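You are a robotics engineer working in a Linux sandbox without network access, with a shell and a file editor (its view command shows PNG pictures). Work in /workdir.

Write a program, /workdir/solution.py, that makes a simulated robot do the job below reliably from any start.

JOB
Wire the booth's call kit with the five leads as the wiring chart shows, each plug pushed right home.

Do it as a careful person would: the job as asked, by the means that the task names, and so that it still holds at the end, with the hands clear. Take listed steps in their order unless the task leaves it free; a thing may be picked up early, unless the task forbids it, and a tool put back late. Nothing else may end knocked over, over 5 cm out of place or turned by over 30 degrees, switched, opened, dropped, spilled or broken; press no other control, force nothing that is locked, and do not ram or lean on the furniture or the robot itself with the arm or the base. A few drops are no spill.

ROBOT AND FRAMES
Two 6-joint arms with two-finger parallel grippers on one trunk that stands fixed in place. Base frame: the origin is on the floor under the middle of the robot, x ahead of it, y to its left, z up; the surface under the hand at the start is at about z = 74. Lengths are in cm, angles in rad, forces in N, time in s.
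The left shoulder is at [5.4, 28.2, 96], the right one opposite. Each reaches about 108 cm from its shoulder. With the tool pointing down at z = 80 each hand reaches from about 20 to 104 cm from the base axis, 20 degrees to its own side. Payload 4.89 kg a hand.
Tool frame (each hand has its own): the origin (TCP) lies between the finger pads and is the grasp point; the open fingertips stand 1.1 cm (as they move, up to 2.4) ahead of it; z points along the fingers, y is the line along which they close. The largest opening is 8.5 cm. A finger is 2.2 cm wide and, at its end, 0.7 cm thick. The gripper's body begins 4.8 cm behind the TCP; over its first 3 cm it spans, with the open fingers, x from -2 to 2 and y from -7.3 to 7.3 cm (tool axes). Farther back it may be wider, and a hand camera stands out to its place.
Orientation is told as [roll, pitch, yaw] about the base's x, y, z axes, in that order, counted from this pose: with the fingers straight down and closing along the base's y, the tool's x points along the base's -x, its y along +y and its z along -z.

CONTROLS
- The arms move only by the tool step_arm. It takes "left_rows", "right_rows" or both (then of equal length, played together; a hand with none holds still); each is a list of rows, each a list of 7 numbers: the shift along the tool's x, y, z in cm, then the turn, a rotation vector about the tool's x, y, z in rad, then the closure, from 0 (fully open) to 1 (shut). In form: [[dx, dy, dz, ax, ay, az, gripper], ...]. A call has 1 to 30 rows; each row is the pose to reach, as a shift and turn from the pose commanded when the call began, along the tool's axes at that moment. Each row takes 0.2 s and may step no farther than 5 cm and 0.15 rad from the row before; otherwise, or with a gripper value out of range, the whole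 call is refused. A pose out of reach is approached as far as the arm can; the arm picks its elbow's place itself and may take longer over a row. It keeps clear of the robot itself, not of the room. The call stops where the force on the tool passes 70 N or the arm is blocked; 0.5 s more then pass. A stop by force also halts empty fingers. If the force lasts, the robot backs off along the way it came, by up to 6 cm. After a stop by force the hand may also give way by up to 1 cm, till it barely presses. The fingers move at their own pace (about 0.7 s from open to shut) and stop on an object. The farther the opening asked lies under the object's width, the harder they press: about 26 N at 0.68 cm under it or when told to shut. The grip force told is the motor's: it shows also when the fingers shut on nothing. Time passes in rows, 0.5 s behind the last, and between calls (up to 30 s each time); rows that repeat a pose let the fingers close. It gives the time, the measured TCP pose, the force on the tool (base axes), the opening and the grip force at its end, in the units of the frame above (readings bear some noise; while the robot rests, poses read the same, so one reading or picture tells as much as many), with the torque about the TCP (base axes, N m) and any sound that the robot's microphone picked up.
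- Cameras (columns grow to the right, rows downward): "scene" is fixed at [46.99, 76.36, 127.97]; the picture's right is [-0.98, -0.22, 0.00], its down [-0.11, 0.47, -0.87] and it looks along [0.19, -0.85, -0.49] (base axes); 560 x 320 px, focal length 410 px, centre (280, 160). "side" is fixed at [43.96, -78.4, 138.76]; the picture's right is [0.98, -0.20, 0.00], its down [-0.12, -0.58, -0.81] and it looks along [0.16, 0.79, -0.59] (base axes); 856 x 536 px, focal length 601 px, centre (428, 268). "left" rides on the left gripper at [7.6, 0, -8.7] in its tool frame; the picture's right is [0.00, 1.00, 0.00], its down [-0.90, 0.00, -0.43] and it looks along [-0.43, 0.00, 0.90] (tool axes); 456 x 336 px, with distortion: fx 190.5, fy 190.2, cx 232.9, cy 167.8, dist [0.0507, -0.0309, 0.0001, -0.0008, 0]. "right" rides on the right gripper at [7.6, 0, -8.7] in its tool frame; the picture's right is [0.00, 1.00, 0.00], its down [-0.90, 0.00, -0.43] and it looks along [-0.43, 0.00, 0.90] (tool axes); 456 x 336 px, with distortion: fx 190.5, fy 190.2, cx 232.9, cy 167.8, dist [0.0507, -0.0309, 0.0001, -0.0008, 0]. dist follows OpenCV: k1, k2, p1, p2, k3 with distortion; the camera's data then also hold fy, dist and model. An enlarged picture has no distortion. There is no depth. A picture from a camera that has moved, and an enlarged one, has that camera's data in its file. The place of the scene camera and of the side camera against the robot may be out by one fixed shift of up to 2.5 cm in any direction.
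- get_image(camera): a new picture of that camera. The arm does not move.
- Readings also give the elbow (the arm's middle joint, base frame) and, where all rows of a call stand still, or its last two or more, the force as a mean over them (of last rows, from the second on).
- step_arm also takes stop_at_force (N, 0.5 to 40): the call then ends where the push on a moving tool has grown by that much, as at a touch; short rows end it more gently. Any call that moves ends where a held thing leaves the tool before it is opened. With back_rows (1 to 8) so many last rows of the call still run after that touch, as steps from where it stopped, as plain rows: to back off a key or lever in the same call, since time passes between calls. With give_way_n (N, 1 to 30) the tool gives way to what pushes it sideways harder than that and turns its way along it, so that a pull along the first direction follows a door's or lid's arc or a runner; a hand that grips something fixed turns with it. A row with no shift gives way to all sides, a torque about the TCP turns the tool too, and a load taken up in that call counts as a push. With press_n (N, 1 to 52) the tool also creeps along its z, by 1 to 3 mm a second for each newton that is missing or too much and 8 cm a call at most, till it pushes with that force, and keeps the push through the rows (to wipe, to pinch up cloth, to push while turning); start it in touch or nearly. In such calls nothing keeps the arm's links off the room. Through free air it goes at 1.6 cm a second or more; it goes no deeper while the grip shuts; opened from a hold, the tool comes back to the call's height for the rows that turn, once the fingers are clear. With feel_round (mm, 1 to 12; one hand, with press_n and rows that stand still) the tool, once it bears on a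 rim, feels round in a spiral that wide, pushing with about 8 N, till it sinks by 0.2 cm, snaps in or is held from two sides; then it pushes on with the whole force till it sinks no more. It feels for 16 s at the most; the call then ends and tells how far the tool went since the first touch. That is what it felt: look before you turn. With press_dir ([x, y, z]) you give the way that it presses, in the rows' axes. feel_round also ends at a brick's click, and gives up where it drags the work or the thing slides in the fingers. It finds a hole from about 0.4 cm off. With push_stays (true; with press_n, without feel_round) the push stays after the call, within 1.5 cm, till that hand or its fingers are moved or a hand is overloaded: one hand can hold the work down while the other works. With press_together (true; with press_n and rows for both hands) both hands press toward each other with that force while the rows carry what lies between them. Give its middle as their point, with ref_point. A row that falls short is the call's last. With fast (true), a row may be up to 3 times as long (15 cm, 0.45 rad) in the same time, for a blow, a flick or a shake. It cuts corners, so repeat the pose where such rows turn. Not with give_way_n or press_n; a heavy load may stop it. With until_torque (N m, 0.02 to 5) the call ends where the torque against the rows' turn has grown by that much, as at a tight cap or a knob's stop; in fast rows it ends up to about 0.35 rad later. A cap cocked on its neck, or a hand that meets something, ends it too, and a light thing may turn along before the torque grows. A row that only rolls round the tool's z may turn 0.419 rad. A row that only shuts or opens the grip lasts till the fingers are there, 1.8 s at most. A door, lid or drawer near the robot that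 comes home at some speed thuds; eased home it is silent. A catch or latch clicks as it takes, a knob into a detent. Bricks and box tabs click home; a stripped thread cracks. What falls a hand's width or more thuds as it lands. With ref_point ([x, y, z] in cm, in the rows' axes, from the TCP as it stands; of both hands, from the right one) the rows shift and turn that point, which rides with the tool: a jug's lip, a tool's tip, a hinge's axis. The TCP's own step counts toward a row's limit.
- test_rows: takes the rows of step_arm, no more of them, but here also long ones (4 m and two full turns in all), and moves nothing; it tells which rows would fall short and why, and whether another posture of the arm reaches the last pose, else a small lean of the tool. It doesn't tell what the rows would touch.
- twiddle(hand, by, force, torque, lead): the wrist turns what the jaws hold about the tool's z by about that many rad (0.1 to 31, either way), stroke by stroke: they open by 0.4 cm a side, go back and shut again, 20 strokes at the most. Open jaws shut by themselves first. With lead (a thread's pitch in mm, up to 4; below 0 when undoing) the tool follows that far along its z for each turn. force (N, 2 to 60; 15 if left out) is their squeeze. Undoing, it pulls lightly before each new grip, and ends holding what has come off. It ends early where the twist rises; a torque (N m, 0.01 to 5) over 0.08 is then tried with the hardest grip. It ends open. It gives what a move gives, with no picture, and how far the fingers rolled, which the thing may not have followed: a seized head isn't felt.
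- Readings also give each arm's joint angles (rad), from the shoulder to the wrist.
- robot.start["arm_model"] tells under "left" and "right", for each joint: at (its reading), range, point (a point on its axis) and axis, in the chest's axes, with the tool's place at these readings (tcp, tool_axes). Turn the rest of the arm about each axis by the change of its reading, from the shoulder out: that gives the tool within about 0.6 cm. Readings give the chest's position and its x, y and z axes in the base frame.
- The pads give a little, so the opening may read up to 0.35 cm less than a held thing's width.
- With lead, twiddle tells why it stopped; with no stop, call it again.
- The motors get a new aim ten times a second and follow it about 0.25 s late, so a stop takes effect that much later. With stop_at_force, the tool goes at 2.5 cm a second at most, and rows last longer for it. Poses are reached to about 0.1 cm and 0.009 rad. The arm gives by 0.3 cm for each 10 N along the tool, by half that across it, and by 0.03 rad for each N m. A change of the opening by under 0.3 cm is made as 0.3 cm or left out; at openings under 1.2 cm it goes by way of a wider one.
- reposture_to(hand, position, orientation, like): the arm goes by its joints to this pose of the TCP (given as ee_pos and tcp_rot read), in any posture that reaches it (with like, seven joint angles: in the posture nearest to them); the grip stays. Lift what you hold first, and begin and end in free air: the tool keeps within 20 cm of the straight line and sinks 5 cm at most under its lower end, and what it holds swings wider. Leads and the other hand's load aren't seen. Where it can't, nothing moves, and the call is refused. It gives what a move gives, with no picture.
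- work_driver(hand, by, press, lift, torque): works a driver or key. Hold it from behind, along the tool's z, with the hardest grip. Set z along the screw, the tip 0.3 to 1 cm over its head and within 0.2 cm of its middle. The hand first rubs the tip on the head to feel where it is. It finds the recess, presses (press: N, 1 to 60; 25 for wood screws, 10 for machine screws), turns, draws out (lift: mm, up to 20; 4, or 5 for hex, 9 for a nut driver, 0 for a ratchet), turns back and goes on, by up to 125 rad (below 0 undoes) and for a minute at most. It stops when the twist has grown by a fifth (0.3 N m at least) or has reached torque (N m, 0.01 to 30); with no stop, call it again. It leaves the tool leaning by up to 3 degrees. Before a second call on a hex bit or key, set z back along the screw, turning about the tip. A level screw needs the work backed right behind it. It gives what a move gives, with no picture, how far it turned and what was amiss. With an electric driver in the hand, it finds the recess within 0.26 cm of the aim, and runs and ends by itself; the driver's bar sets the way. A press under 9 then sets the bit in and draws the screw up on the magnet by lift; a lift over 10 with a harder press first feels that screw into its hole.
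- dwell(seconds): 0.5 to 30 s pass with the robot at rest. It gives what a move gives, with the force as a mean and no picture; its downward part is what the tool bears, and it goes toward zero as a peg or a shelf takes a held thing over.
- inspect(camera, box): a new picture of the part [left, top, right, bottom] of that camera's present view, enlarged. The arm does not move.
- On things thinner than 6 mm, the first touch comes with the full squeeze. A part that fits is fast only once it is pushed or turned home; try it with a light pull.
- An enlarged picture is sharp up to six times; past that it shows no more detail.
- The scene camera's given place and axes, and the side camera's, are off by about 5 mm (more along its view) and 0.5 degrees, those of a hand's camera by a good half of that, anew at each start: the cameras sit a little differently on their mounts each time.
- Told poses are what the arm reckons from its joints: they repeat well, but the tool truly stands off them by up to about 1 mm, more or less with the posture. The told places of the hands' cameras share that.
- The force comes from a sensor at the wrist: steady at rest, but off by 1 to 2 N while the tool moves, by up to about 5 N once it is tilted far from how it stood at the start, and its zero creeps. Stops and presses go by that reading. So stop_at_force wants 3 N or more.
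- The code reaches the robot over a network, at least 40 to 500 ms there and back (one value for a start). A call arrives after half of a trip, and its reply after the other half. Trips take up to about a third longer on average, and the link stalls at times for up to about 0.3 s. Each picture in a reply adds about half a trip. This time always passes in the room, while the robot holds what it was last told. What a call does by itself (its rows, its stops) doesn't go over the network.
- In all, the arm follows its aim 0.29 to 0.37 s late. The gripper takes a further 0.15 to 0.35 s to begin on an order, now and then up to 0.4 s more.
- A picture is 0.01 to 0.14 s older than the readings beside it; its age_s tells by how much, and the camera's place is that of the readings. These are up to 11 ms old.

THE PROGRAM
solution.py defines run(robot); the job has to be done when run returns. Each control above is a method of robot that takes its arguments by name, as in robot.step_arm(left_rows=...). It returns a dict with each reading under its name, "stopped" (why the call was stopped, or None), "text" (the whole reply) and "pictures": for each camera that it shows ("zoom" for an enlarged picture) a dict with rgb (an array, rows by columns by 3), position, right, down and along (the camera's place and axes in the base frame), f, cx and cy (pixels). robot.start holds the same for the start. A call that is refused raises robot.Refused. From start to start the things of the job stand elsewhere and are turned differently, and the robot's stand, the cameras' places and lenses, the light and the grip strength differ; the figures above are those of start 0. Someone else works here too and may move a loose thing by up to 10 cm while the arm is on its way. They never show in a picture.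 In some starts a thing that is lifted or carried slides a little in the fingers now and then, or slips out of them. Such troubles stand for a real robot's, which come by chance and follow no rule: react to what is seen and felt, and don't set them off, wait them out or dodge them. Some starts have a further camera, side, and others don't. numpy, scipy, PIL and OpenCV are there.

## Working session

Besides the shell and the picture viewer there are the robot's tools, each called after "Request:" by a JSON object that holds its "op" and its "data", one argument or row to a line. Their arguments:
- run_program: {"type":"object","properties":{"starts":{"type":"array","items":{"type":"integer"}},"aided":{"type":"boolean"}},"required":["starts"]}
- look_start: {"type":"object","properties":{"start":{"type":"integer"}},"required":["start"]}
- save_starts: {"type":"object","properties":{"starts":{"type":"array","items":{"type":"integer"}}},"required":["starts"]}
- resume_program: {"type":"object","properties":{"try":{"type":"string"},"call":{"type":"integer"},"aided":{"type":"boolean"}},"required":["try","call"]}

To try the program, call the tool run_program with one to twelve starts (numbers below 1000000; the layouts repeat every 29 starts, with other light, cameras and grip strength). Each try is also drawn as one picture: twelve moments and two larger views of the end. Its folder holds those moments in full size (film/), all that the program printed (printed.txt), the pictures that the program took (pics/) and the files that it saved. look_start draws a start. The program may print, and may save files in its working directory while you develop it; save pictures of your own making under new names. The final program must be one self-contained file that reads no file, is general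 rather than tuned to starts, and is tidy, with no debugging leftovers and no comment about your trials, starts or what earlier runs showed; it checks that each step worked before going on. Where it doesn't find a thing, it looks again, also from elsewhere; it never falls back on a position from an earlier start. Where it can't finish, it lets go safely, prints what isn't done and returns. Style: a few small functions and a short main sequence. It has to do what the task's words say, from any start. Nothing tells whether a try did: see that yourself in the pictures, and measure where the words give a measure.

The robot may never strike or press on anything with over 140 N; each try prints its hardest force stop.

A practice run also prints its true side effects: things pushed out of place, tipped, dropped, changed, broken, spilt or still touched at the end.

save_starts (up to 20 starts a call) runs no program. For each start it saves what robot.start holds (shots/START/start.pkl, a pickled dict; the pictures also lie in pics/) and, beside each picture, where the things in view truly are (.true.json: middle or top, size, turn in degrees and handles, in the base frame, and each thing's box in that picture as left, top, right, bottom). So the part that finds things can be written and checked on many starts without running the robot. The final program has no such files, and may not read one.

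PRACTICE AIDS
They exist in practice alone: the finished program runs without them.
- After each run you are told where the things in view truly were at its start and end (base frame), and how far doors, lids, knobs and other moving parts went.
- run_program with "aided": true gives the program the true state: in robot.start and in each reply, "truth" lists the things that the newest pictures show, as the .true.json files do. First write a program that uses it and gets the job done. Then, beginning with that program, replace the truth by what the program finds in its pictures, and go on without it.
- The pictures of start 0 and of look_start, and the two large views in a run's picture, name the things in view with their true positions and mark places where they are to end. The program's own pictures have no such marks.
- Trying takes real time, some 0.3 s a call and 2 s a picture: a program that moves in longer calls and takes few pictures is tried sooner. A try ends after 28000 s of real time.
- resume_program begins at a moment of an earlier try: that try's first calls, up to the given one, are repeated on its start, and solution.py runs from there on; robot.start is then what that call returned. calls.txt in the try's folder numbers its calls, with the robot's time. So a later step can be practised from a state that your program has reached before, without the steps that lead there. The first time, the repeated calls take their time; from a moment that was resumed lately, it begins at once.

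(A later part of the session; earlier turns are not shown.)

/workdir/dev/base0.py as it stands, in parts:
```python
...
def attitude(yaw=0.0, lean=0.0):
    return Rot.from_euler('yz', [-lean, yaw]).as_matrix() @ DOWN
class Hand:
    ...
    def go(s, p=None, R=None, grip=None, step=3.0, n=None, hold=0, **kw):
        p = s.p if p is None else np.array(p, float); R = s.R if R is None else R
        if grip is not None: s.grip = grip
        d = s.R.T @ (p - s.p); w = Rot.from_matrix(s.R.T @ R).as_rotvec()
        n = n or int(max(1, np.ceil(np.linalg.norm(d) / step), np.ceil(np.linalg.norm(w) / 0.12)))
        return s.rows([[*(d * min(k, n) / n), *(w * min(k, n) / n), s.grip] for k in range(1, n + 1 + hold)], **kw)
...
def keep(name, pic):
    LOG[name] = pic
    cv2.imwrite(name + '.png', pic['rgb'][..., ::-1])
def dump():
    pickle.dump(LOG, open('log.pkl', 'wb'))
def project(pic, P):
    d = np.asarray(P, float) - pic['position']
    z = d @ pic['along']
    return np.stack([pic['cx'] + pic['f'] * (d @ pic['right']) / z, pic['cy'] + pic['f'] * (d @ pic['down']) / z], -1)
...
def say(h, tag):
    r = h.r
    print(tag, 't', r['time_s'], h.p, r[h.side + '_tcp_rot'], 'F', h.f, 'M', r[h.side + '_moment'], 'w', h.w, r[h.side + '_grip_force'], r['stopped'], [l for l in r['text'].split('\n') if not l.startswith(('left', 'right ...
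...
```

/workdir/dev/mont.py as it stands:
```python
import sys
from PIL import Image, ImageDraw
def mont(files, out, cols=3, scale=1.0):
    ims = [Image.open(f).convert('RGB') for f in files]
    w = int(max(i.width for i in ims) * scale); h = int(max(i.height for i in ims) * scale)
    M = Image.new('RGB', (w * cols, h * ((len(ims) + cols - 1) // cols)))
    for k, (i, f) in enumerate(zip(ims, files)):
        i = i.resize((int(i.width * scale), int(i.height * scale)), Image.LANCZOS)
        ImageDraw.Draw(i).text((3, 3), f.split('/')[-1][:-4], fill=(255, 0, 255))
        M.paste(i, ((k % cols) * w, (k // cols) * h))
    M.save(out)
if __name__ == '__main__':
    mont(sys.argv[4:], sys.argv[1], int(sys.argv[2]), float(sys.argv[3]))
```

Request:
{"op": "run_program", "data": {
  "starts": [0],
  "aided": true
}}

```text
start 0: the program ran to its end; ended at 280 s after 193 calls; force stops 1, the hardest at 70 N; side effects: none; picture: runs/006_start0/film.png
truly, at the start (base frame, cm): blue lead middle [58.8, 20.7, 74.6]; blue plug middle [71.2, 17.5, 74.6], turned -127.0 degrees; blue plug middle [65.4, 9.9, 74.6], turned -127.0 degrees; red lead middle [48.1, 25.2, 74.2]; red plug middle [60.9, 24.9, 74.6], turned -113.0 degrees; red plug middle [57.1, 16.1, 74.6], turned -113.0 degrees; black lead middle [53.1, -3.6, 74.3]; black plug middle [63.3, 4.0, 74.6], turned -76.0 degrees; black plug middle [65.7, -5.3, 74.6], turned -76.0 degrees; green lead middle [60.1, -15.6, 74.3]; green plug middle [72.9, -15.5, 74.5], turned -112.0 degrees; green plug middle [69.3, -24.4, 74.5], turned -112.0 degrees; yellow lead middle [54.7, -34.2, 74.3]; yellow plug middle [66.8, -29.6, 74.5], turned -91.0 degrees; yellow plug middle [66.7, -39.2, 74.5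], turned -91.0 degrees; wiring chart middle [101.6, 12.3, 87.3], turned -89.0 degrees
truly, at the end (base frame, cm): blue lead middle [66.1, 14.8, 76.9]; blue plug middle [75.2, 24.0, 78.0], turned -90.0 degrees; blue plug middle [75.2, 7.8, 78.0], turned -90.0 degrees; red lead middle [63.3, 26.5, 75.1]; red plug middle [75.0, 36.0, 78.0], turned -90.0 degrees; red plug middle [72.4, 12.3, 74.6], turned -126.0 degrees; black lead middle [62.8, -3.2, 75.2]; black plug middle [75.0, 3.2, 78.0], turned -90.0 degrees; black plug middle [73.8, -11.0, 74.6], turned -96.0 degrees; green lead middle [64.2, -12.1, 75.9]; green plug middle [74.9, -1.4, 78.0], turned -90.0 degrees; green plug middle [74.9, -23.0, 77.9], turned -90.0 degrees; yellow lead middle [63.3, -32.8, 76.0]; yellow plug middle [75.2, -28.0, 78.0], turned -90.0 degrees; yellow plug middle [75.2, -38.0, 78.0], turned -90.0 degrees
.0, 'tilt': 90, 'foot_top_z': [74.0, 75.1]}]
in t 242.4 [ 73.64 -28.    80.03] [0.002, -0.19, 0.007] F [ 2.3  0.8 -0.7] M [-0.09, -0.01, -0.01] w 1.12 25.6 stopped in row 11 (right hand): the force on the tool changed by as much as was asked; the commanded pose now lies on the row's line, as far along as the tool got ["stopped in row 11 (right hand): the force on the tool changed by as much as was asked; the commanded pose now lies on the row's line, as far along as the tool got"]
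depth 0.8668063939081492 of 1.4000000000000004
press t 246.2 [ 74.27 -27.99  80.07] [0.003, -0.169, 0.002] F [-25.4   1.1   3.2] M [0.02, 0.56, 0.03] w 1.09 25.8 None ['heard: snap']
depth 1.4968063939081446 of 1.4000000000000004
yellow 1 [{'name': 'yellow plug', 'centre': [66.8, -39.3, 74.5], 'size': [1.1, 1.1, 5.4], 'yaw': -97.0, 'tilt': 90, 'foot_top_z': [74.0, 75.1]}]
touch t 259.5 [ 65.86 -39.19  76.61] [0.0, -0.2, -0.12] F [ 0.3 -0.3  0.4] M [0.02, 0.08, 0.02] w 2.19 0.1 None []
shut t 260.9 [ 65.86 -39.18  76.63] [0.0, -0.2, -0.129] F [-0.3  0.   1.1] M [0.0, 0.01, 0.0] w 1.09 26.0 None []
front t 265.3 [ 71.94 -38.21  80.06] [0.0, -0.199, 0.002] F [-0.2  0.3  0.2] M [-0.05, -0.03, -0.02] w 1.09 25.6 None []
[{'name': 'yellow plug', 'centre': [75.2, -28.0, 78.0], 'size': [1.1, 1.1, 5.4], 'yaw': -90.0, 'tilt': 91, 'foot_top_z': [77.4, 78.6]}, {'name': 'yellow plug', 'centre': [72.9, -38.2, 78.0], 'size': [1.1, 1.1, 5.4], 'yaw': -90.0, 'tilt': 90, 'foot_top_z': [77.4, 78.5]}]
in t 268.4 [ 73.68 -37.96  80.09] [0.003, -0.2, -0.004] F [0.4 2.7 0.2] M [0.02, 0.0, 0.09] w 1.09 25.8 stopped in row 11 (right hand): the force on the tool changed by as much as was asked; the commanded pose now lies on the row's line, as far along as the tool got ["stopped in row 11 (right hand): the force on the tool changed by as much as was asked; the commanded pose now lies on the row's line, as far along as the tool got"]
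depth 0.9068063939081554 of 1.4000000000000004
press t 270.9 [ 74.63 -37.97  80.25] [0.005, -0.229, 0.0] F [-5.5 -0.9  2. ] M [0.01, 0.2, 0.0] w 1.09 26.2 stopped in row 10 (right hand): the force on the tool passed its limit at 70 N (the readings are from after the stop); the commanded pose is now the measured one ['heard: snap', 'stops so far: 1, the hardest at 70 N', 'stopped in row 10 (right hand): the force on the tool passed its limit at 70 N (the readings are from after the stop); the commanded pose is now the measured one']
depth 1.856806393908144 of 1.4000000000000004
```

```bash
cd /workdir/runs/006_start0; grep -v "^\[{" printed.txt | sed -e 's/stopped in row \([0-9]*\) (.* hand): the force on the tool changed.*got"\]/STOP\1/' -e "s/'size'[^]]*\], //g" -e "s/'name'://g" -e "s/, 'foot_top_z'[^]]*\]//g" | cut -c1-290 | head -75; python3 ../../dev/mont.py ../../v/m.png 5 0.8 g?.png f?.png h?.png; python3 ../../dev/mont.py ../../v/m2.png 4 1 o?.png
```

```text
blue 0 [{ 'blue plug', 'centre': [71.2, 17.5, 74.6], 'yaw': -127.0, 'tilt': 90}, { 'blue plug', 'centre': [65.4, 9.9, 74.6], 'yaw': -127.0, 'tilt': 90}]
touch t 8.2 [70.4  18.02 76.67] [0.0, -0.204, -0.642] F [-0.3 -0.2  0.2] M [0.04, -0.04, 0.02] w 2.48 0.0 None []
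shut t 9.6 [70.42 18.03 76.69] [0.0, -0.204, -0.642] F [-0.1 -0.1  0.4] M [0.03, -0.03, 0.02] w 1.51 25.7 None []
front t 14.4 [72.03 23.94 80.07] [0.004, -0.199, 0.004] F [ 0.1 -0.5 -0.6] M [0.07, -0.02, 0.02] w 1.51 26.1 None []
in t 17.6 [73.8  23.96 80.07] [0.003, -0.194, 0.004] F [ 0.3 -0.4  0.3] M [0.06, 0.0, 0.01] w 1.48 25.7 STOP11
depth 0.9268063939081372 of 1.2999999999999998
press t 21.3 [74.35 23.99 80.04] [-0.002, -0.18, 0.004] F [-22.5  -0.4   3.9] M [0.18, 0.22, 0.04] w 1.48 25.9 None ['heard: snap']
depth 1.4768063939081344 of 1.2999999999999998
blue 1 [{ 'blue plug', 'centre': [65.4, 9.9, 74.6], 'yaw': -127.0, 'tilt': 90}]
touch t 34.8 [64.67 10.43 76.67] [0.002, -0.2, -0.644] F [0.1 0.  0.7] M [0.02, 0.03, 0.01] w 2.6 0.0 None []
shut t 36.4 [64.67 10.43 76.66] [0.002, -0.2, -0.644] F [0.  0.1 0.7] M [0.01, 0.01, 0.01] w 1.48 25.3 None []
front t 41.2 [72.07  7.8  80.09] [-0.005, -0.195, 0.003] F [-0.8  0.4  0.1] M [-0.04, -0.13, 0.0] w 1.48 25.1 None []
in t 44.4 [73.79  7.77 80.04] [0.005, -0.19, 0.0] F [-0.1 -1.2 -0.6] M [0.12, -0.1, 0.02] w 1.48 25.8 STOP12
depth 0.9168063939081463 of 1.2999999999999998
press t 48.1 [74.33  7.74 80.03] [0.007, -0.18, 0.0] F [-24.6   2.5   3.2] M [0.16, 0.25, 0.1] w 1.51 26.3 None ['heard: snap']
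depth 1.4568063939081384 of 1.2999999999999998
red 0 [{ 'red plug', 'centre': [60.9, 24.9, 74.6], 'yaw': -113.0, 'tilt': 90}, { 'red plug', 'centre': [57.1, 16.1, 74.6], 'yaw': -113.0, 'tilt': 90}]
touch t 62.4 [60.21 25.17 76.65] [0.002, -0.199, -0.405] F [ 0.   0.1 -0.7] M [0.0, -0.03, 0.01] w 2.28 0.0 None []
shut t 63.7 [60.21 25.17 76.65] [0.002, -0.199, -0.4] F [ 0.  -0.2 -0.2] M [0.01, -0.01, 0.01] w 1.21 25.8 None []
front t 69.6 [72.37 35.86 80.  ] [-0.002, -0.195, -0.007] F [-0.7 -0.3 -0.5] M [0.05, -0.12, 0.0] w 1.21 25.7 None []
in t 72.7 [73.71 35.98 80.03] [0.002, -0.19, 0.005] F [ 0.7 -0.6 -0.4] M [0.14, -0.1, 0.03] w 1.21 26.2 STOP11
depth 0.5368063939081367 of 1.0
press t 76.5 [74.3  35.98 80.04] [0.005, -0.176, 0.003] F [-24.    4.6   3.1] M [0.15, 0.26, 0.07] w 1.21 25.8 None ['heard: snap']
depth 1.12680639390814 of 1.0
red 1 [{ 'red plug', 'centre': [57.2, 16.1, 74.6], 'yaw': -114.0, 'tilt': 90}]
touch t 90.0 [56.58 16.36 77.59] [0.0, -0.206, -0.419] F [ 0.5 -0.6  3.2] M [0.16, 0.07, 0.03] w 2.28 0.1 STOP4
shut t 92.6 [56.51 16.34 77.62] [0.002, -0.202, -0.423] F [-0.1  0.1  3.5] M [0.07, 0.07, 0.02] w 1.21 22.4 None []
front t 98.5 [72.33 12.47 81.07] [0.002, -0.199, -0.004] F [-0.7 -0.6 -0.3] M [0.09, -0.09, 0.02] w 1.16 21.9 None []
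in t 101.4 [73.52 12.42 81.03] [0.004, -0.197, -0.004] F [-1.2 -0.2 -0.2] M [0.05, -0.1, 0.0] w 1.16 21.7 STOP10
depth 0.34680639390813894 of 1.0
press t 105.2 [75.01 12.38 81.33] [0.005, -0.178, -0.005] F [-16.4   1.4   8.8] M [0.07, 0.29, 0.02] w 1.21 22.1 None []
depth 1.836806393908148 of 1.0
black 0 [{ 'black plug', 'centre': [63.3, 4.0, 74.6], 'yaw': -76.0, 'tilt': 90}, { 'black plug', 'centre': [65.7, -5.3, 74.6], 'yaw': -76.0, 'tilt': 90}]
touch t 118.0 [62.61  3.86 76.75] [0.005, -0.195, 0.246] F [-0.5 -0.5 -0.3] M [0.1, -0.11, 0.02] w 3.04 0.0 None []
shut t 119.4 [62.61  3.87 76.78] [-0.005, -0.196, 0.248] F [ 0.  -0.7  0.8] M [0.11, -0.04, 0.04] w 2.12 25.6 None []
front t 124.3 [72.5   3.2  80.22] [0.002, -0.204, -0.005] F [ 0.3 -0.8 -0.2] M [0.12, 0.04, 0.03] w 2.12 25.5 None []
in t 127.3 [73.66  3.14 80.17] [0.001, -0.192, 0.002] F [ 1.5 -0.3  0. ] M [0.01, -0.05, -0.01] w 2.12 25.5 STOP10
depth 0.3868063939081452 of 0.9000000000000004
press t 131.1 [74.29  3.15 80.17] [0.002, -0.176, 0.0] F [-24.5   4.2   3.5] M [0.2, 0.36, 0.07] w 2.07 25.9 None ['heard: snap']
depth 1.0168063939081549 of 0.9000000000000004
black 1 [{ 'black plug', 'centre': [66.0, -5.4, 74.6], 'yaw': -85.0, 'tilt': 90}]
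touch t 146.9 [65.29 -5.56 76.65] [0.004, -0.199, 0.078] F [0.3 0.3 0.5] M [-0.07, 0.07, 0.0] w 3.08 0.0 None []
shut t 148.4 [65.27 -5.48 76.66] [0.004, -0.199, 0.078] F [ 0.7 -0.4  0.6] M [0.04, 0.14, 0.02] w 2.07 25.4 None []
front t 153.4 [ 72.52 -12.62  80.02] [0.0, -0.195, -0.004] F [0.2 0.  0. ] M [-0.04, 0.07, 0.0] w 2.07 25.4 None []
in t 155.9 [ 73.32 -12.66  80.11] [0.0, -0.195, -0.004] F [-0.9 -0.5 -0.7] M [0.03, 0.07, 0.01] w 2.07 25.7 STOP8
depth 0.046806393908141786 of 0.9000000000000004
feel t 162.3 [ 74.42 -12.43  80.18] [-0.007, -0.107, -0.003] F [-3.6 -0.5  1.7] M [-0.03, 0.0, 0.05] w 2.07 26.2 stopped in row 3 (right hand): it sank and bears again, or is held from two sides; the commanded pose is now the measured one ['the right tool went since the first touch: [1.09,
depth 1.1468063939081503 of 0.9000000000000004
green 0 [{ 'green plug', 'centre': [72.9, -15.5, 74.5], 'yaw': -112.0, 'tilt': 90}, { 'green plug', 'centre': [69.3, -24.4, 74.5], 'yaw': -112.0, 'tilt': 90}]
touch t 178.5 [ 72.27 -15.28  76.63] [-0.003, -0.201, -0.386] F [ 0.5 -0.3 -0.7] M [0.05, 0.04, 0.0] w 2.6 0.1 None []
shut t 180.1 [ 72.27 -15.28  76.61] [-0.003, -0.201, -0.386] F [ 0.5 -0.4 -0.5] M [0.07, 0.03, 0.0] w 1.68 25.7 None []
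front t 185.8 [72.5  -1.44 80.11] [-0.004, -0.201, 0.005] F [-0.2 -0.3 -0.4] M [0.06, -0.02, 0.01] w 1.68 26.0 None []
in t 188.8 [73.76 -1.39 80.05] [-0.004, -0.201, -0.003] F [ 1.7 -1.1 -1.2] M [0.15, 0.02, 0.02] w 1.68 25.8 STOP10
depth 0.4868063939081537 of 0.9000000000000004
press t 192.6 [74.37 -1.41 80.11] [0.0, -0.183, -0.007] F [-21.9   2.8   2.4] M [0.19, 0.13, 0.09] w 1.68 25.7 None ['heard: snap']
depth 1.0968063939081532 of 0.9000000000000004
green 1 [{ 'green plug', 'centre': [69.4, -24.2, 74.5], 'yaw': -126.0, 'tilt': 90}]
touch t 208.1 [ 68.83 -23.76  76.66] [0.0, -0.199, -0.625] F [-0.2  0.2  0.7] M [-0.04, 0.02, -0.02] w 2.6 0.2 None []
shut t 209.4 [ 68.83 -23.76  76.66] [0.0, -0.199, -0.625] F [0.2 0.1 1. ] M [-0.04, 0.08, -0.02] w 1.72 26.3 None []
front t 214.3 [ 72.46 -23.12  80.17] [-0.002, -0.206, 0.002] F [-0.5  0.6  0.2] M [-0.09, -0.08, -0.03] w 1.72 26.4 None []
in t 217.2 [ 73.68 -23.02  80.04] [0.002, -0.196, 0.005] F [ 2.4  1.5 -2.8] M [-0.08, 0.1, 0.02] w 1.68 25.3 STOP10
depth 0.40680639390815543 of 0.9000000000000004
press t 221.0 [ 74.28 -22.98  80.09] [0.001, -0.173, -0.003] F [-25.5   1.6   3.5] M [0.05, 0.56, -0.06] w 1.68 26.2 None ['heard: snap']
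depth 1.0068063939081497 of 0.9000000000000004
yellow 0 [{ 'yellow plug', 'centre': [66.8, -29.6, 74.5], 'yaw': -91.0, 'tilt': 90}, { 'yellow plug', 'centre': [66.7, -39.2, 74.5], 'yaw': -91.0, 'tilt': 90}]
touch t 233.5 [ 65.8  -29.57  76.64] [0.0, -0.204, -0.014] F [-0.1  0.   0.4] M [-0.02, 0.03, 0.02] w 2.07 0.0 None []
shut t 234.8 [ 65.8  -29.58  76.63] [0.0, -0.204, -0.016] F [-0.1 -0.1  0.4] M [0.0, 0.04, 0.01] w 1.09 25.8 None []
front t 239.3 [ 71.99 -28.12  80.07] [0.0, -0.202, 0.003] F [ 0.5 -0.1  0.6] M [0.01, 0.12, 0.01] w 1.09 26.0 None []
in t 242.4 [ 73.64 -28.    80.03] [0.002, -0.19, 0.007] F [ 2.3  0.8 -0.7] M [-0.09, -0.01, -0.01] w 1.12 25.6 STOP11
depth 0.8668063939081492 of 1.4000000000000004
press t 246.2 [ 74.27 -27.99  80.07] [0.003, -0.169, 0.002] F [-25.4   1.1   3.2] M [0.02, 0.56, 0.03] w 1.09 25.8 None ['heard: snap']
depth 1.4968063939081446 of 1.4000000000000004
yellow 1 [{ 'yellow plug', 'centre': [66.8, -39.3, 74.5], 'yaw': -97.0, 'tilt': 90}]
touch t 259.5 [ 65.86 -39.19  76.61] [0.0, -0.2, -0.12] F [ 0.3 -0.3  0.4] M [0.02, 0.08, 0.02] w 2.19 0.1 None []
shut t 260.9 [ 65.86 -39.18  76.63] [0.0, -0.2, -0.129] F [-0.3  0.   1.1] M [0.0, 0.01, 0.0] w 1.09 26.0 None []
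```

View /workdir/v/m.png

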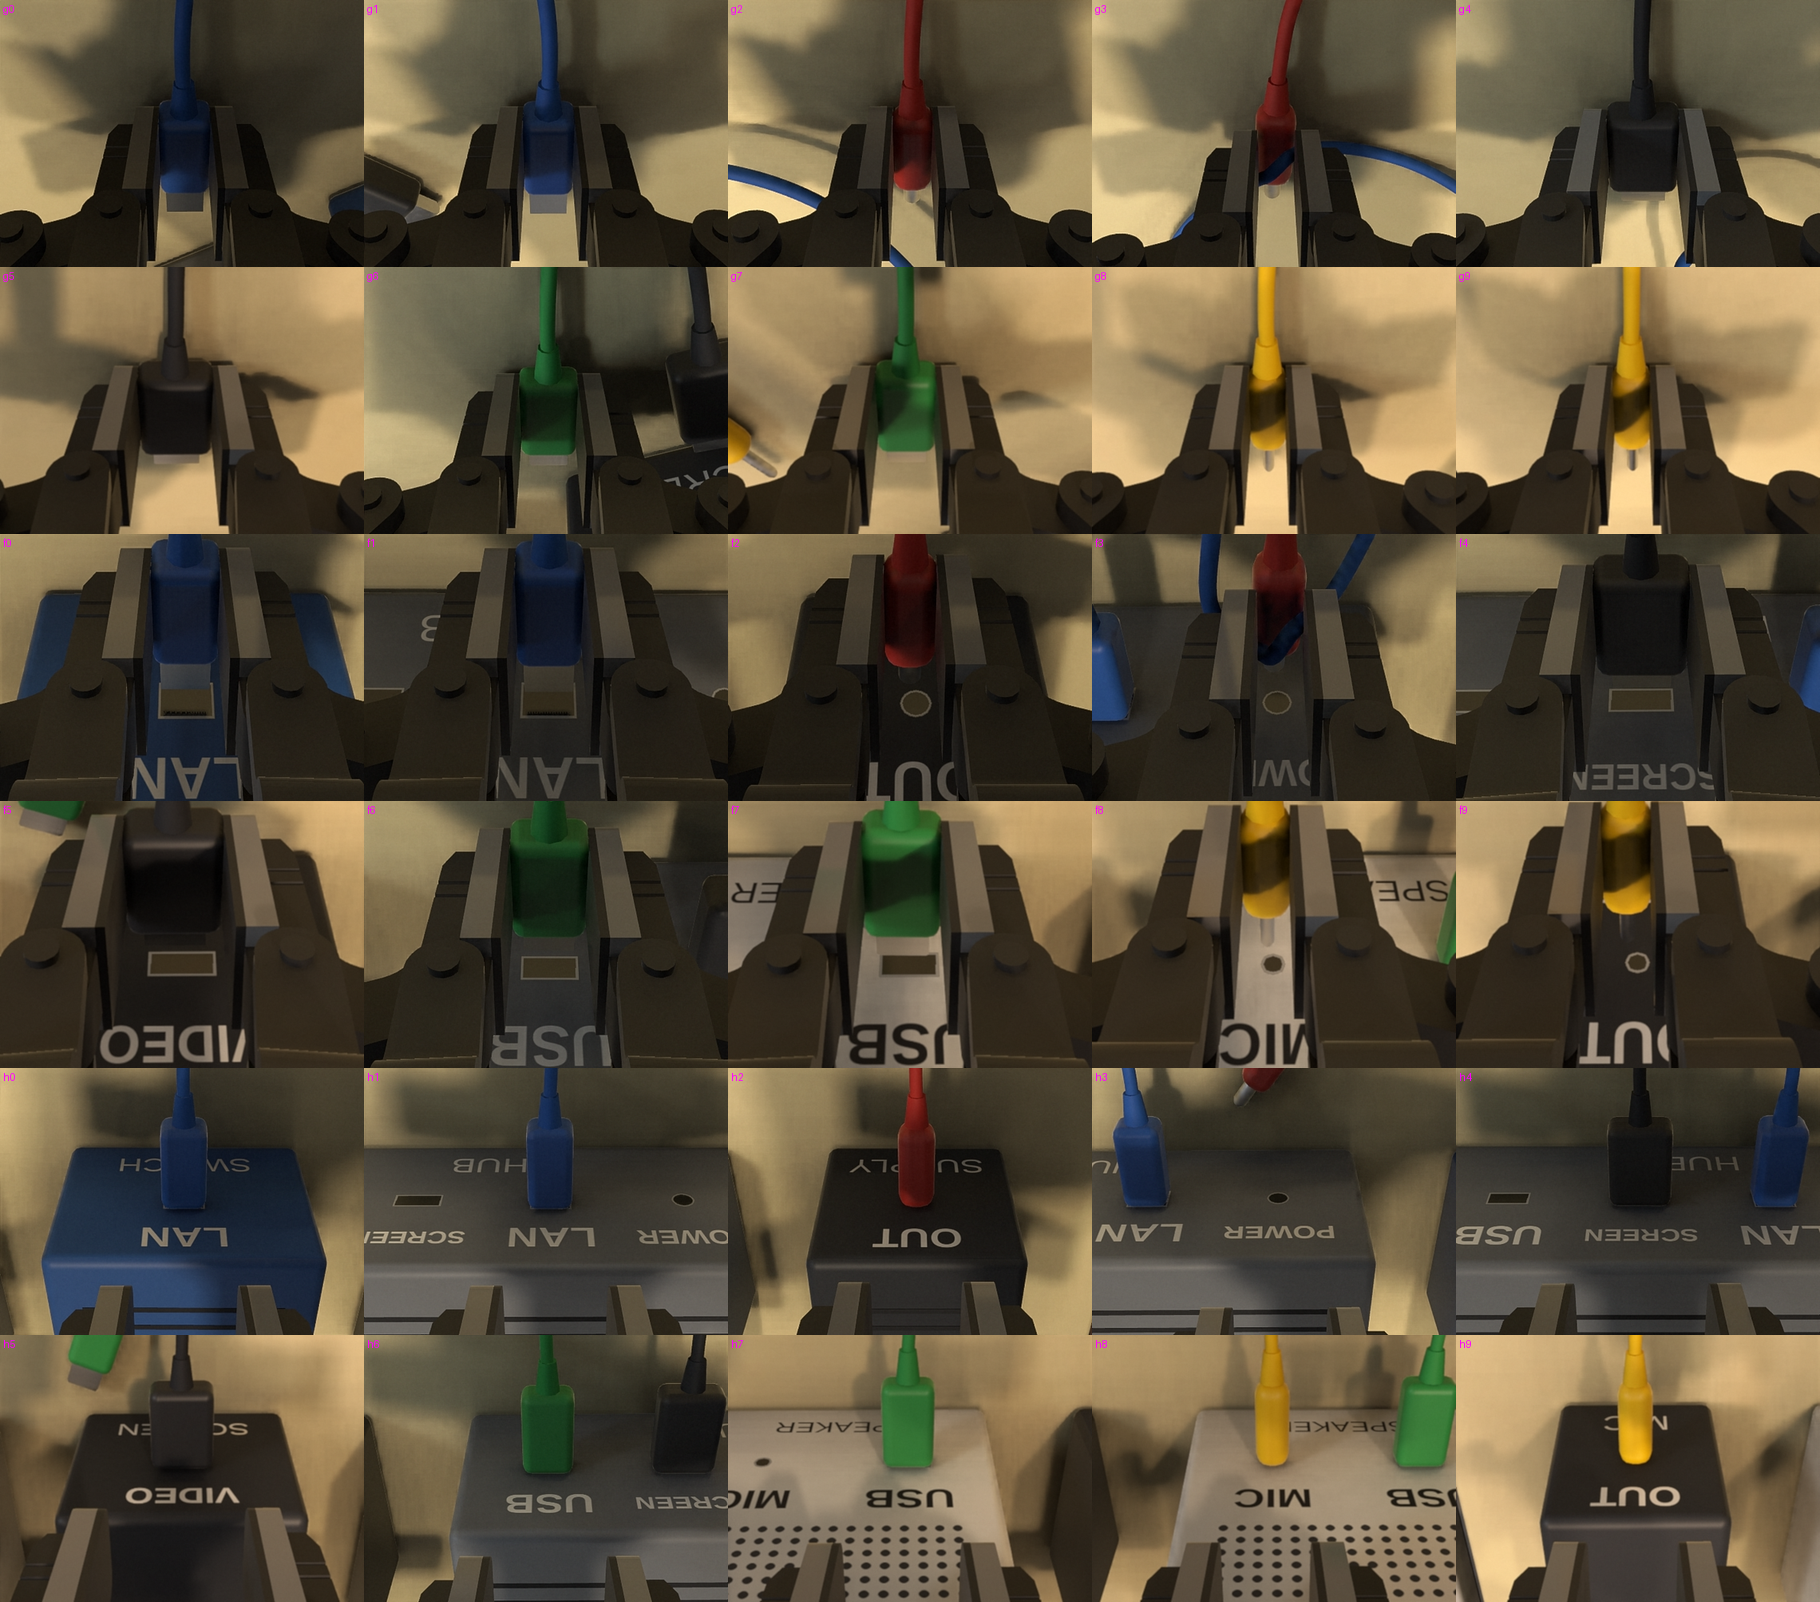

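View /workdir/runs/006_start0/end.png

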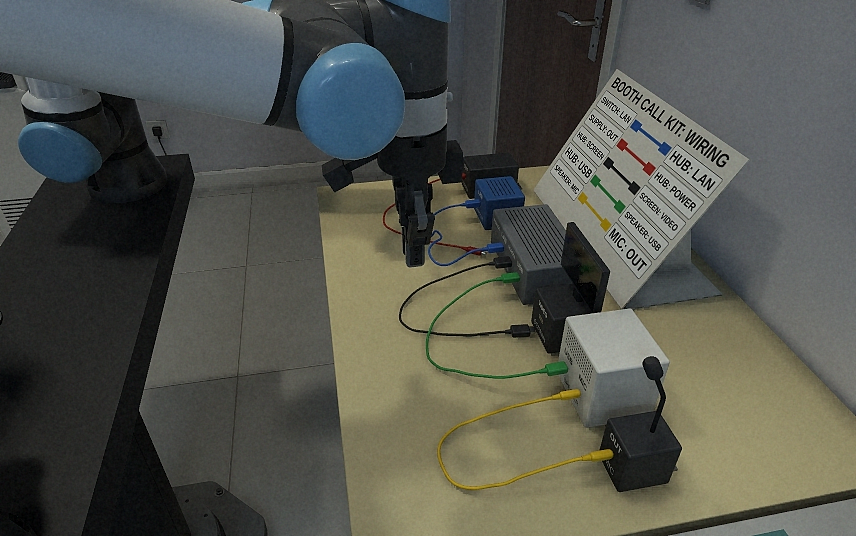

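```bash
cd /workdir; tail -14 runs/006_start0/calls.txt | cut -c1-200; cat > dev/e5.py <<'EOF'
def look(robot, cam, P, k, name):
    c = robot.start['pictures'].get(cam) or robot.get_image(camera=cam)['pictures'][cam]
    u, v = project(c, P); H, W = c['rgb'].shape[:2]
    w, h = W / 2 / k, H / 2 / k
    u = np.clip(u, w, W - w); v = np.clip(v, h, H - h)
    keep(name, robot.inspect(camera=cam, box=[int(u - w), int(v - h), int(u + w), int(v + h)])['pictures']['zoom'])
def run(robot):
    L, R = Hand(robot, 'left'), Hand(robot, 'right')
    R.grip = 1.0
    look(robot, 'side', [76, -38, 88], 2, 'm0')
    look(robot, 'scene', [76, -38, 88], 4, 'm1')
    R.go(R.p + [0.3, 0, 0], n=3, stop_at_force=28); say(R, 'push')
    R.go(R.p + [0.8, 0, 0], n=8, stop_at_force=28); say(R, 'push')
    look(robot, 'side', [76, -38, 88], 2, 'm2')
    R.go(R.p + [0.8, 0, 0], n=8, stop_at_force=28); say(R, 'push')
    R.go(R.p + [-0.5, 0, 0], n=5, stop_at_force=4); say(R, 'pull')
    R.go(R.p + [-1.0, 0, 0], n=10, stop_at_force=8); say(R, 'pull')
    R.go(R.p + [-1.0, 0, 0], n=10, stop_at_force=14); say(R, 'pull')
    R.go(R.p + [-1.0, 0, 0], n=10, stop_at_force=25); say(R, 'pull')
    L.go([70, -2, 95], attitude(-1.3, 0.9)); say(L, 'L')
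    keep('m3', robot.inspect(camera='left', box=[114, 84, 342, 252])['pictures']['zoom'])
    dump()
EOF
cat dev/base0.py dev/e5.py > solution.py
```

```text
180 262.5 s step_arm
181 264.1 s step_arm
182 265.3 s step_arm
183 265.4 s inspect
184 265.7 s get_image
185 268.4 s step_arm
186 270.9 s step_arm
187 272.6 s step_arm
188 274.0 s step_arm
189 274.1 s inspect
190 276.2 s step_arm
191 278.1 s step_arm
192 280.3 s step_arm
193 280.4 s get_image
```

Request:
{"op": "resume_program", "data": {
  "try": "runs/006_start0",
  "call": 185,
  "aided": true
}}

```text
start 0: the program ran to its end; ended at 287 s after 15 calls; force stops 1, the hardest at 70 N; side effects: ck yellow lead b is still touched; picture: runs/007_start0/film.png
truly, at the start (base frame, cm): blue lead middle [58.8, 20.7, 74.6]; blue plug middle [71.2, 17.5, 74.6], turned -127.0 degrees; blue plug middle [65.4, 9.9, 74.6], turned -127.0 degrees; red lead middle [48.1, 25.2, 74.2]; red plug middle [60.9, 24.9, 74.6], turned -113.0 degrees; red plug middle [57.1, 16.1, 74.6], turned -113.0 degrees; black lead middle [53.1, -3.6, 74.3]; black plug middle [63.3, 4.0, 74.6], turned -76.0 degrees; black plug middle [65.7, -5.3, 74.6], turned -76.0 degrees; green lead middle [60.1, -15.6, 74.3]; green plug middle [72.9, -15.5, 74.5], turned -112.0 degrees; green plug middle [69.3, -24.4, 74.5], turned -112.0 degrees; yellow lead middle [54.7, -34.2, 74.3]; yellow plug middle [66.8, -29.6, 74.5], turned -91.0 degrees; yellow plug middle [66.7, -39.2, 74.5], turned -91.0 degrees; wiring chart middle [101.6, 12.3, 87.3], turned -89.0 degrees
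truly, at the end (base frame, cm): blue lead middle [66.1, 14.8, 76.9]; blue plug middle [75.2, 24.0, 78.0], turned -90.0 degrees; blue plug middle [75.2, 7.8, 78.0], turned -90.0 degrees; red lead middle [63.3, 26.5, 75.1]; red plug middle [75.0, 36.0, 78.0], turned -90.0 degrees; red plug middle [72.4, 12.3, 74.6], turned -126.0 degrees; black lead middle [62.8, -3.2, 75.2]; black plug middle [75.0, 3.2, 78.0], turned -90.0 degrees; black plug middle [73.8, -11.0, 74.6], turned -96.0 degrees; green lead middle [64.2, -12.1, 75.9]; green plug middle [74.9, -1.4, 78.0], turned -90.0 degrees; green plug middle [74.9, -23.0, 77.9], turned -90.0 degrees; yellow lead middle [62.4, -32.6, 76.0]; yellow plug middle [75.2, -28.0, 78.0], turned -90.0 degrees; yellow plug middle [73.2, -38.0, 77.9], turned -90.0 degrees; tap bonnet middle [83.0, -56.0, 76.3], turned -90.0 degrees
push t 270.5 [ 73.71 -38.    80.1 ] [0.007, -0.194, 0.0] F [-6.8  3.2  0.6] M [0.06, 0.13, 0.11] w 1.09 25.4 None []
push t 272.9 [ 74.29 -37.99  80.1 ] [0.005, -0.196, -0.002] F [-12.4   2.   -0.1] M [-0.04, 0.21, 0.07] w 1.09 26.1 None ['heard: snap']
push t 275.1 [ 74.67 -37.99  80.26] [0.009, -0.234, -0.002] F [2.4 0.1 1.7] M [-0.01, -0.13, 0.0] w 1.12 25.9 stopped in row 7 (right hand): the force on the tool passed its limit at 70 N (the readings are from after the stop); the commanded pose is now the measured one ['stops so far: 1, the hardest at 70 N', 'stopped in row 7 (right hand): the force on the tool passed its limit at 70 N (the readings are from after the stop); the commanded pose is now the measured one']
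pull t 276.1 [ 74.67 -37.99  80.26] [0.007, -0.232, -0.002] F [0.3 0.9 1.9] M [-0.09, -0.02, -0.01] w 1.12 25.5 stopped in row 2 (right hand): the force on the tool changed by as much as was asked; the commanded pose now lies on the row's line, as far along as the tool got ['stops so far: 1, the hardest at 70 N', "stopped in row 2 (right hand): the force on the tool changed by as much as was asked; the commanded pose now lies on the row's line, as far along as the tool got"]
pull t 277.6 [ 74.61 -38.    80.27] [0.005, -0.227, -0.002] F [-0.5  0.2  3.4] M [-0.07, -0.02, -0.04] w 1.09 26.4 stopped in row 5 (right hand): the force on the tool changed by as much as was asked; the commanded pose now lies on the row's line, as far along as the tool got ['stops so far: 1, the hardest at 70 N', "stopped in row 5 (right hand): the force on the tool changed by as much as was asked; the commanded pose now lies on the row's line, as far along as the tool got"]
pull t 280.4 [ 73.61 -37.99  80.28] [0.001, -0.224, -0.002] F [-0.1 -0.6  4.2] M [0.02, 0.03, -0.01] w 1.09 25.7 None ['heard: pop', 'stops so far: 1, the hardest at 70 N']
pull t 283.1 [ 72.68 -37.95  80.11] [0.003, -0.22, -0.002] F [ 0.4 -0.1  0.2] M [0.02, 0.08, 0.0] w 1.09 25.9 None ['stops so far: 1, the hardest at 70 N']
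L t 286.7 [69.97 -2.08 94.97] [0.002, -0.899, -1.3] F [ 2.7 -1.7  0.6] M [0.22, 0.24, -0.2] w 8.52 0.0 None ['stops so far: 1, the hardest at 70 N']
```

```bash
cd /workdir/runs/007_start0; python3 ../../dev/mont.py ../../v/m.png 2 1 m?.png
```

```text
(no output)
```

View /workdir/v/m.png

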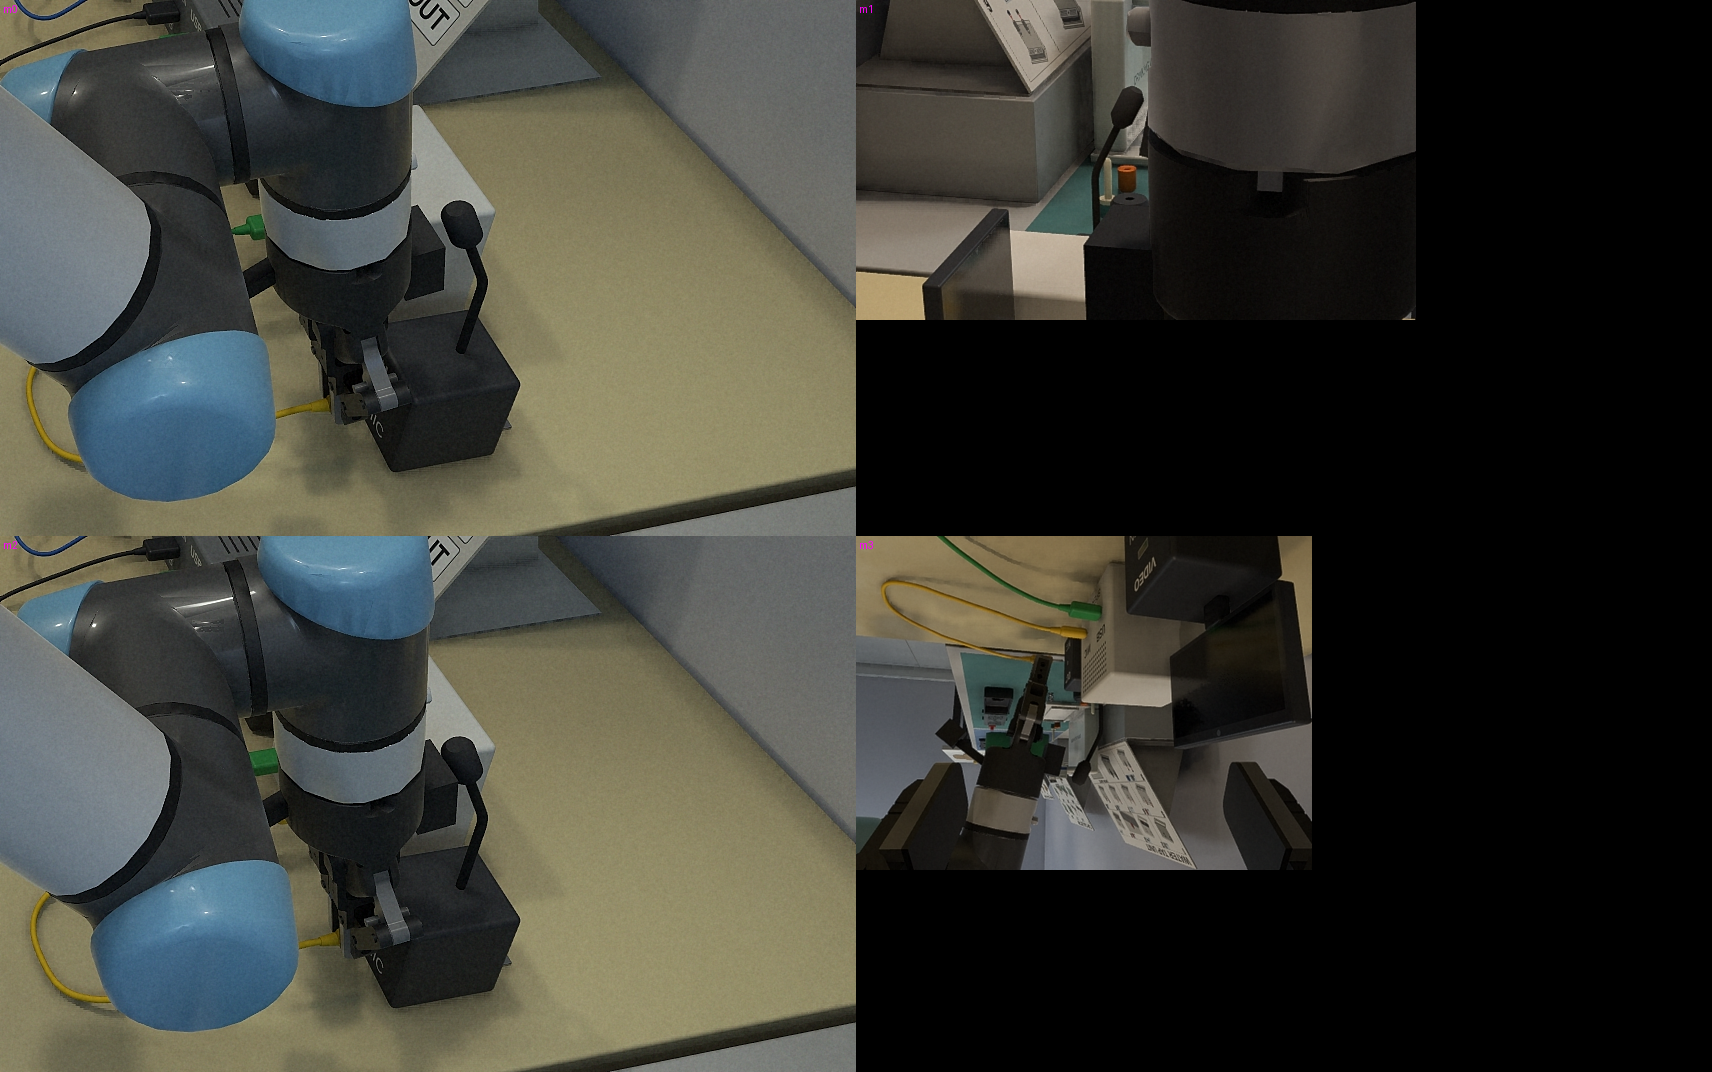

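```bash
cd /workdir; cat > dev/e6.py <<'EOF'
def run(robot):
    L, R = Hand(robot, 'left'), Hand(robot, 'right')
    for h, y in ((L, 24), (R, -24)):
        h.go([48, y, 99], attitude(0, 0.4), step=4.5)
        r = robot.inspect(camera=h.side, box=[0, 0, 456, 336])
        p = r['pictures']['zoom']; p['truth'] = r.get('truth'); keep('o_' + h.side, p)
    dump()
EOF
cat dev/base0.py dev/e6.py > solution.py
```

```text
(no output)
```

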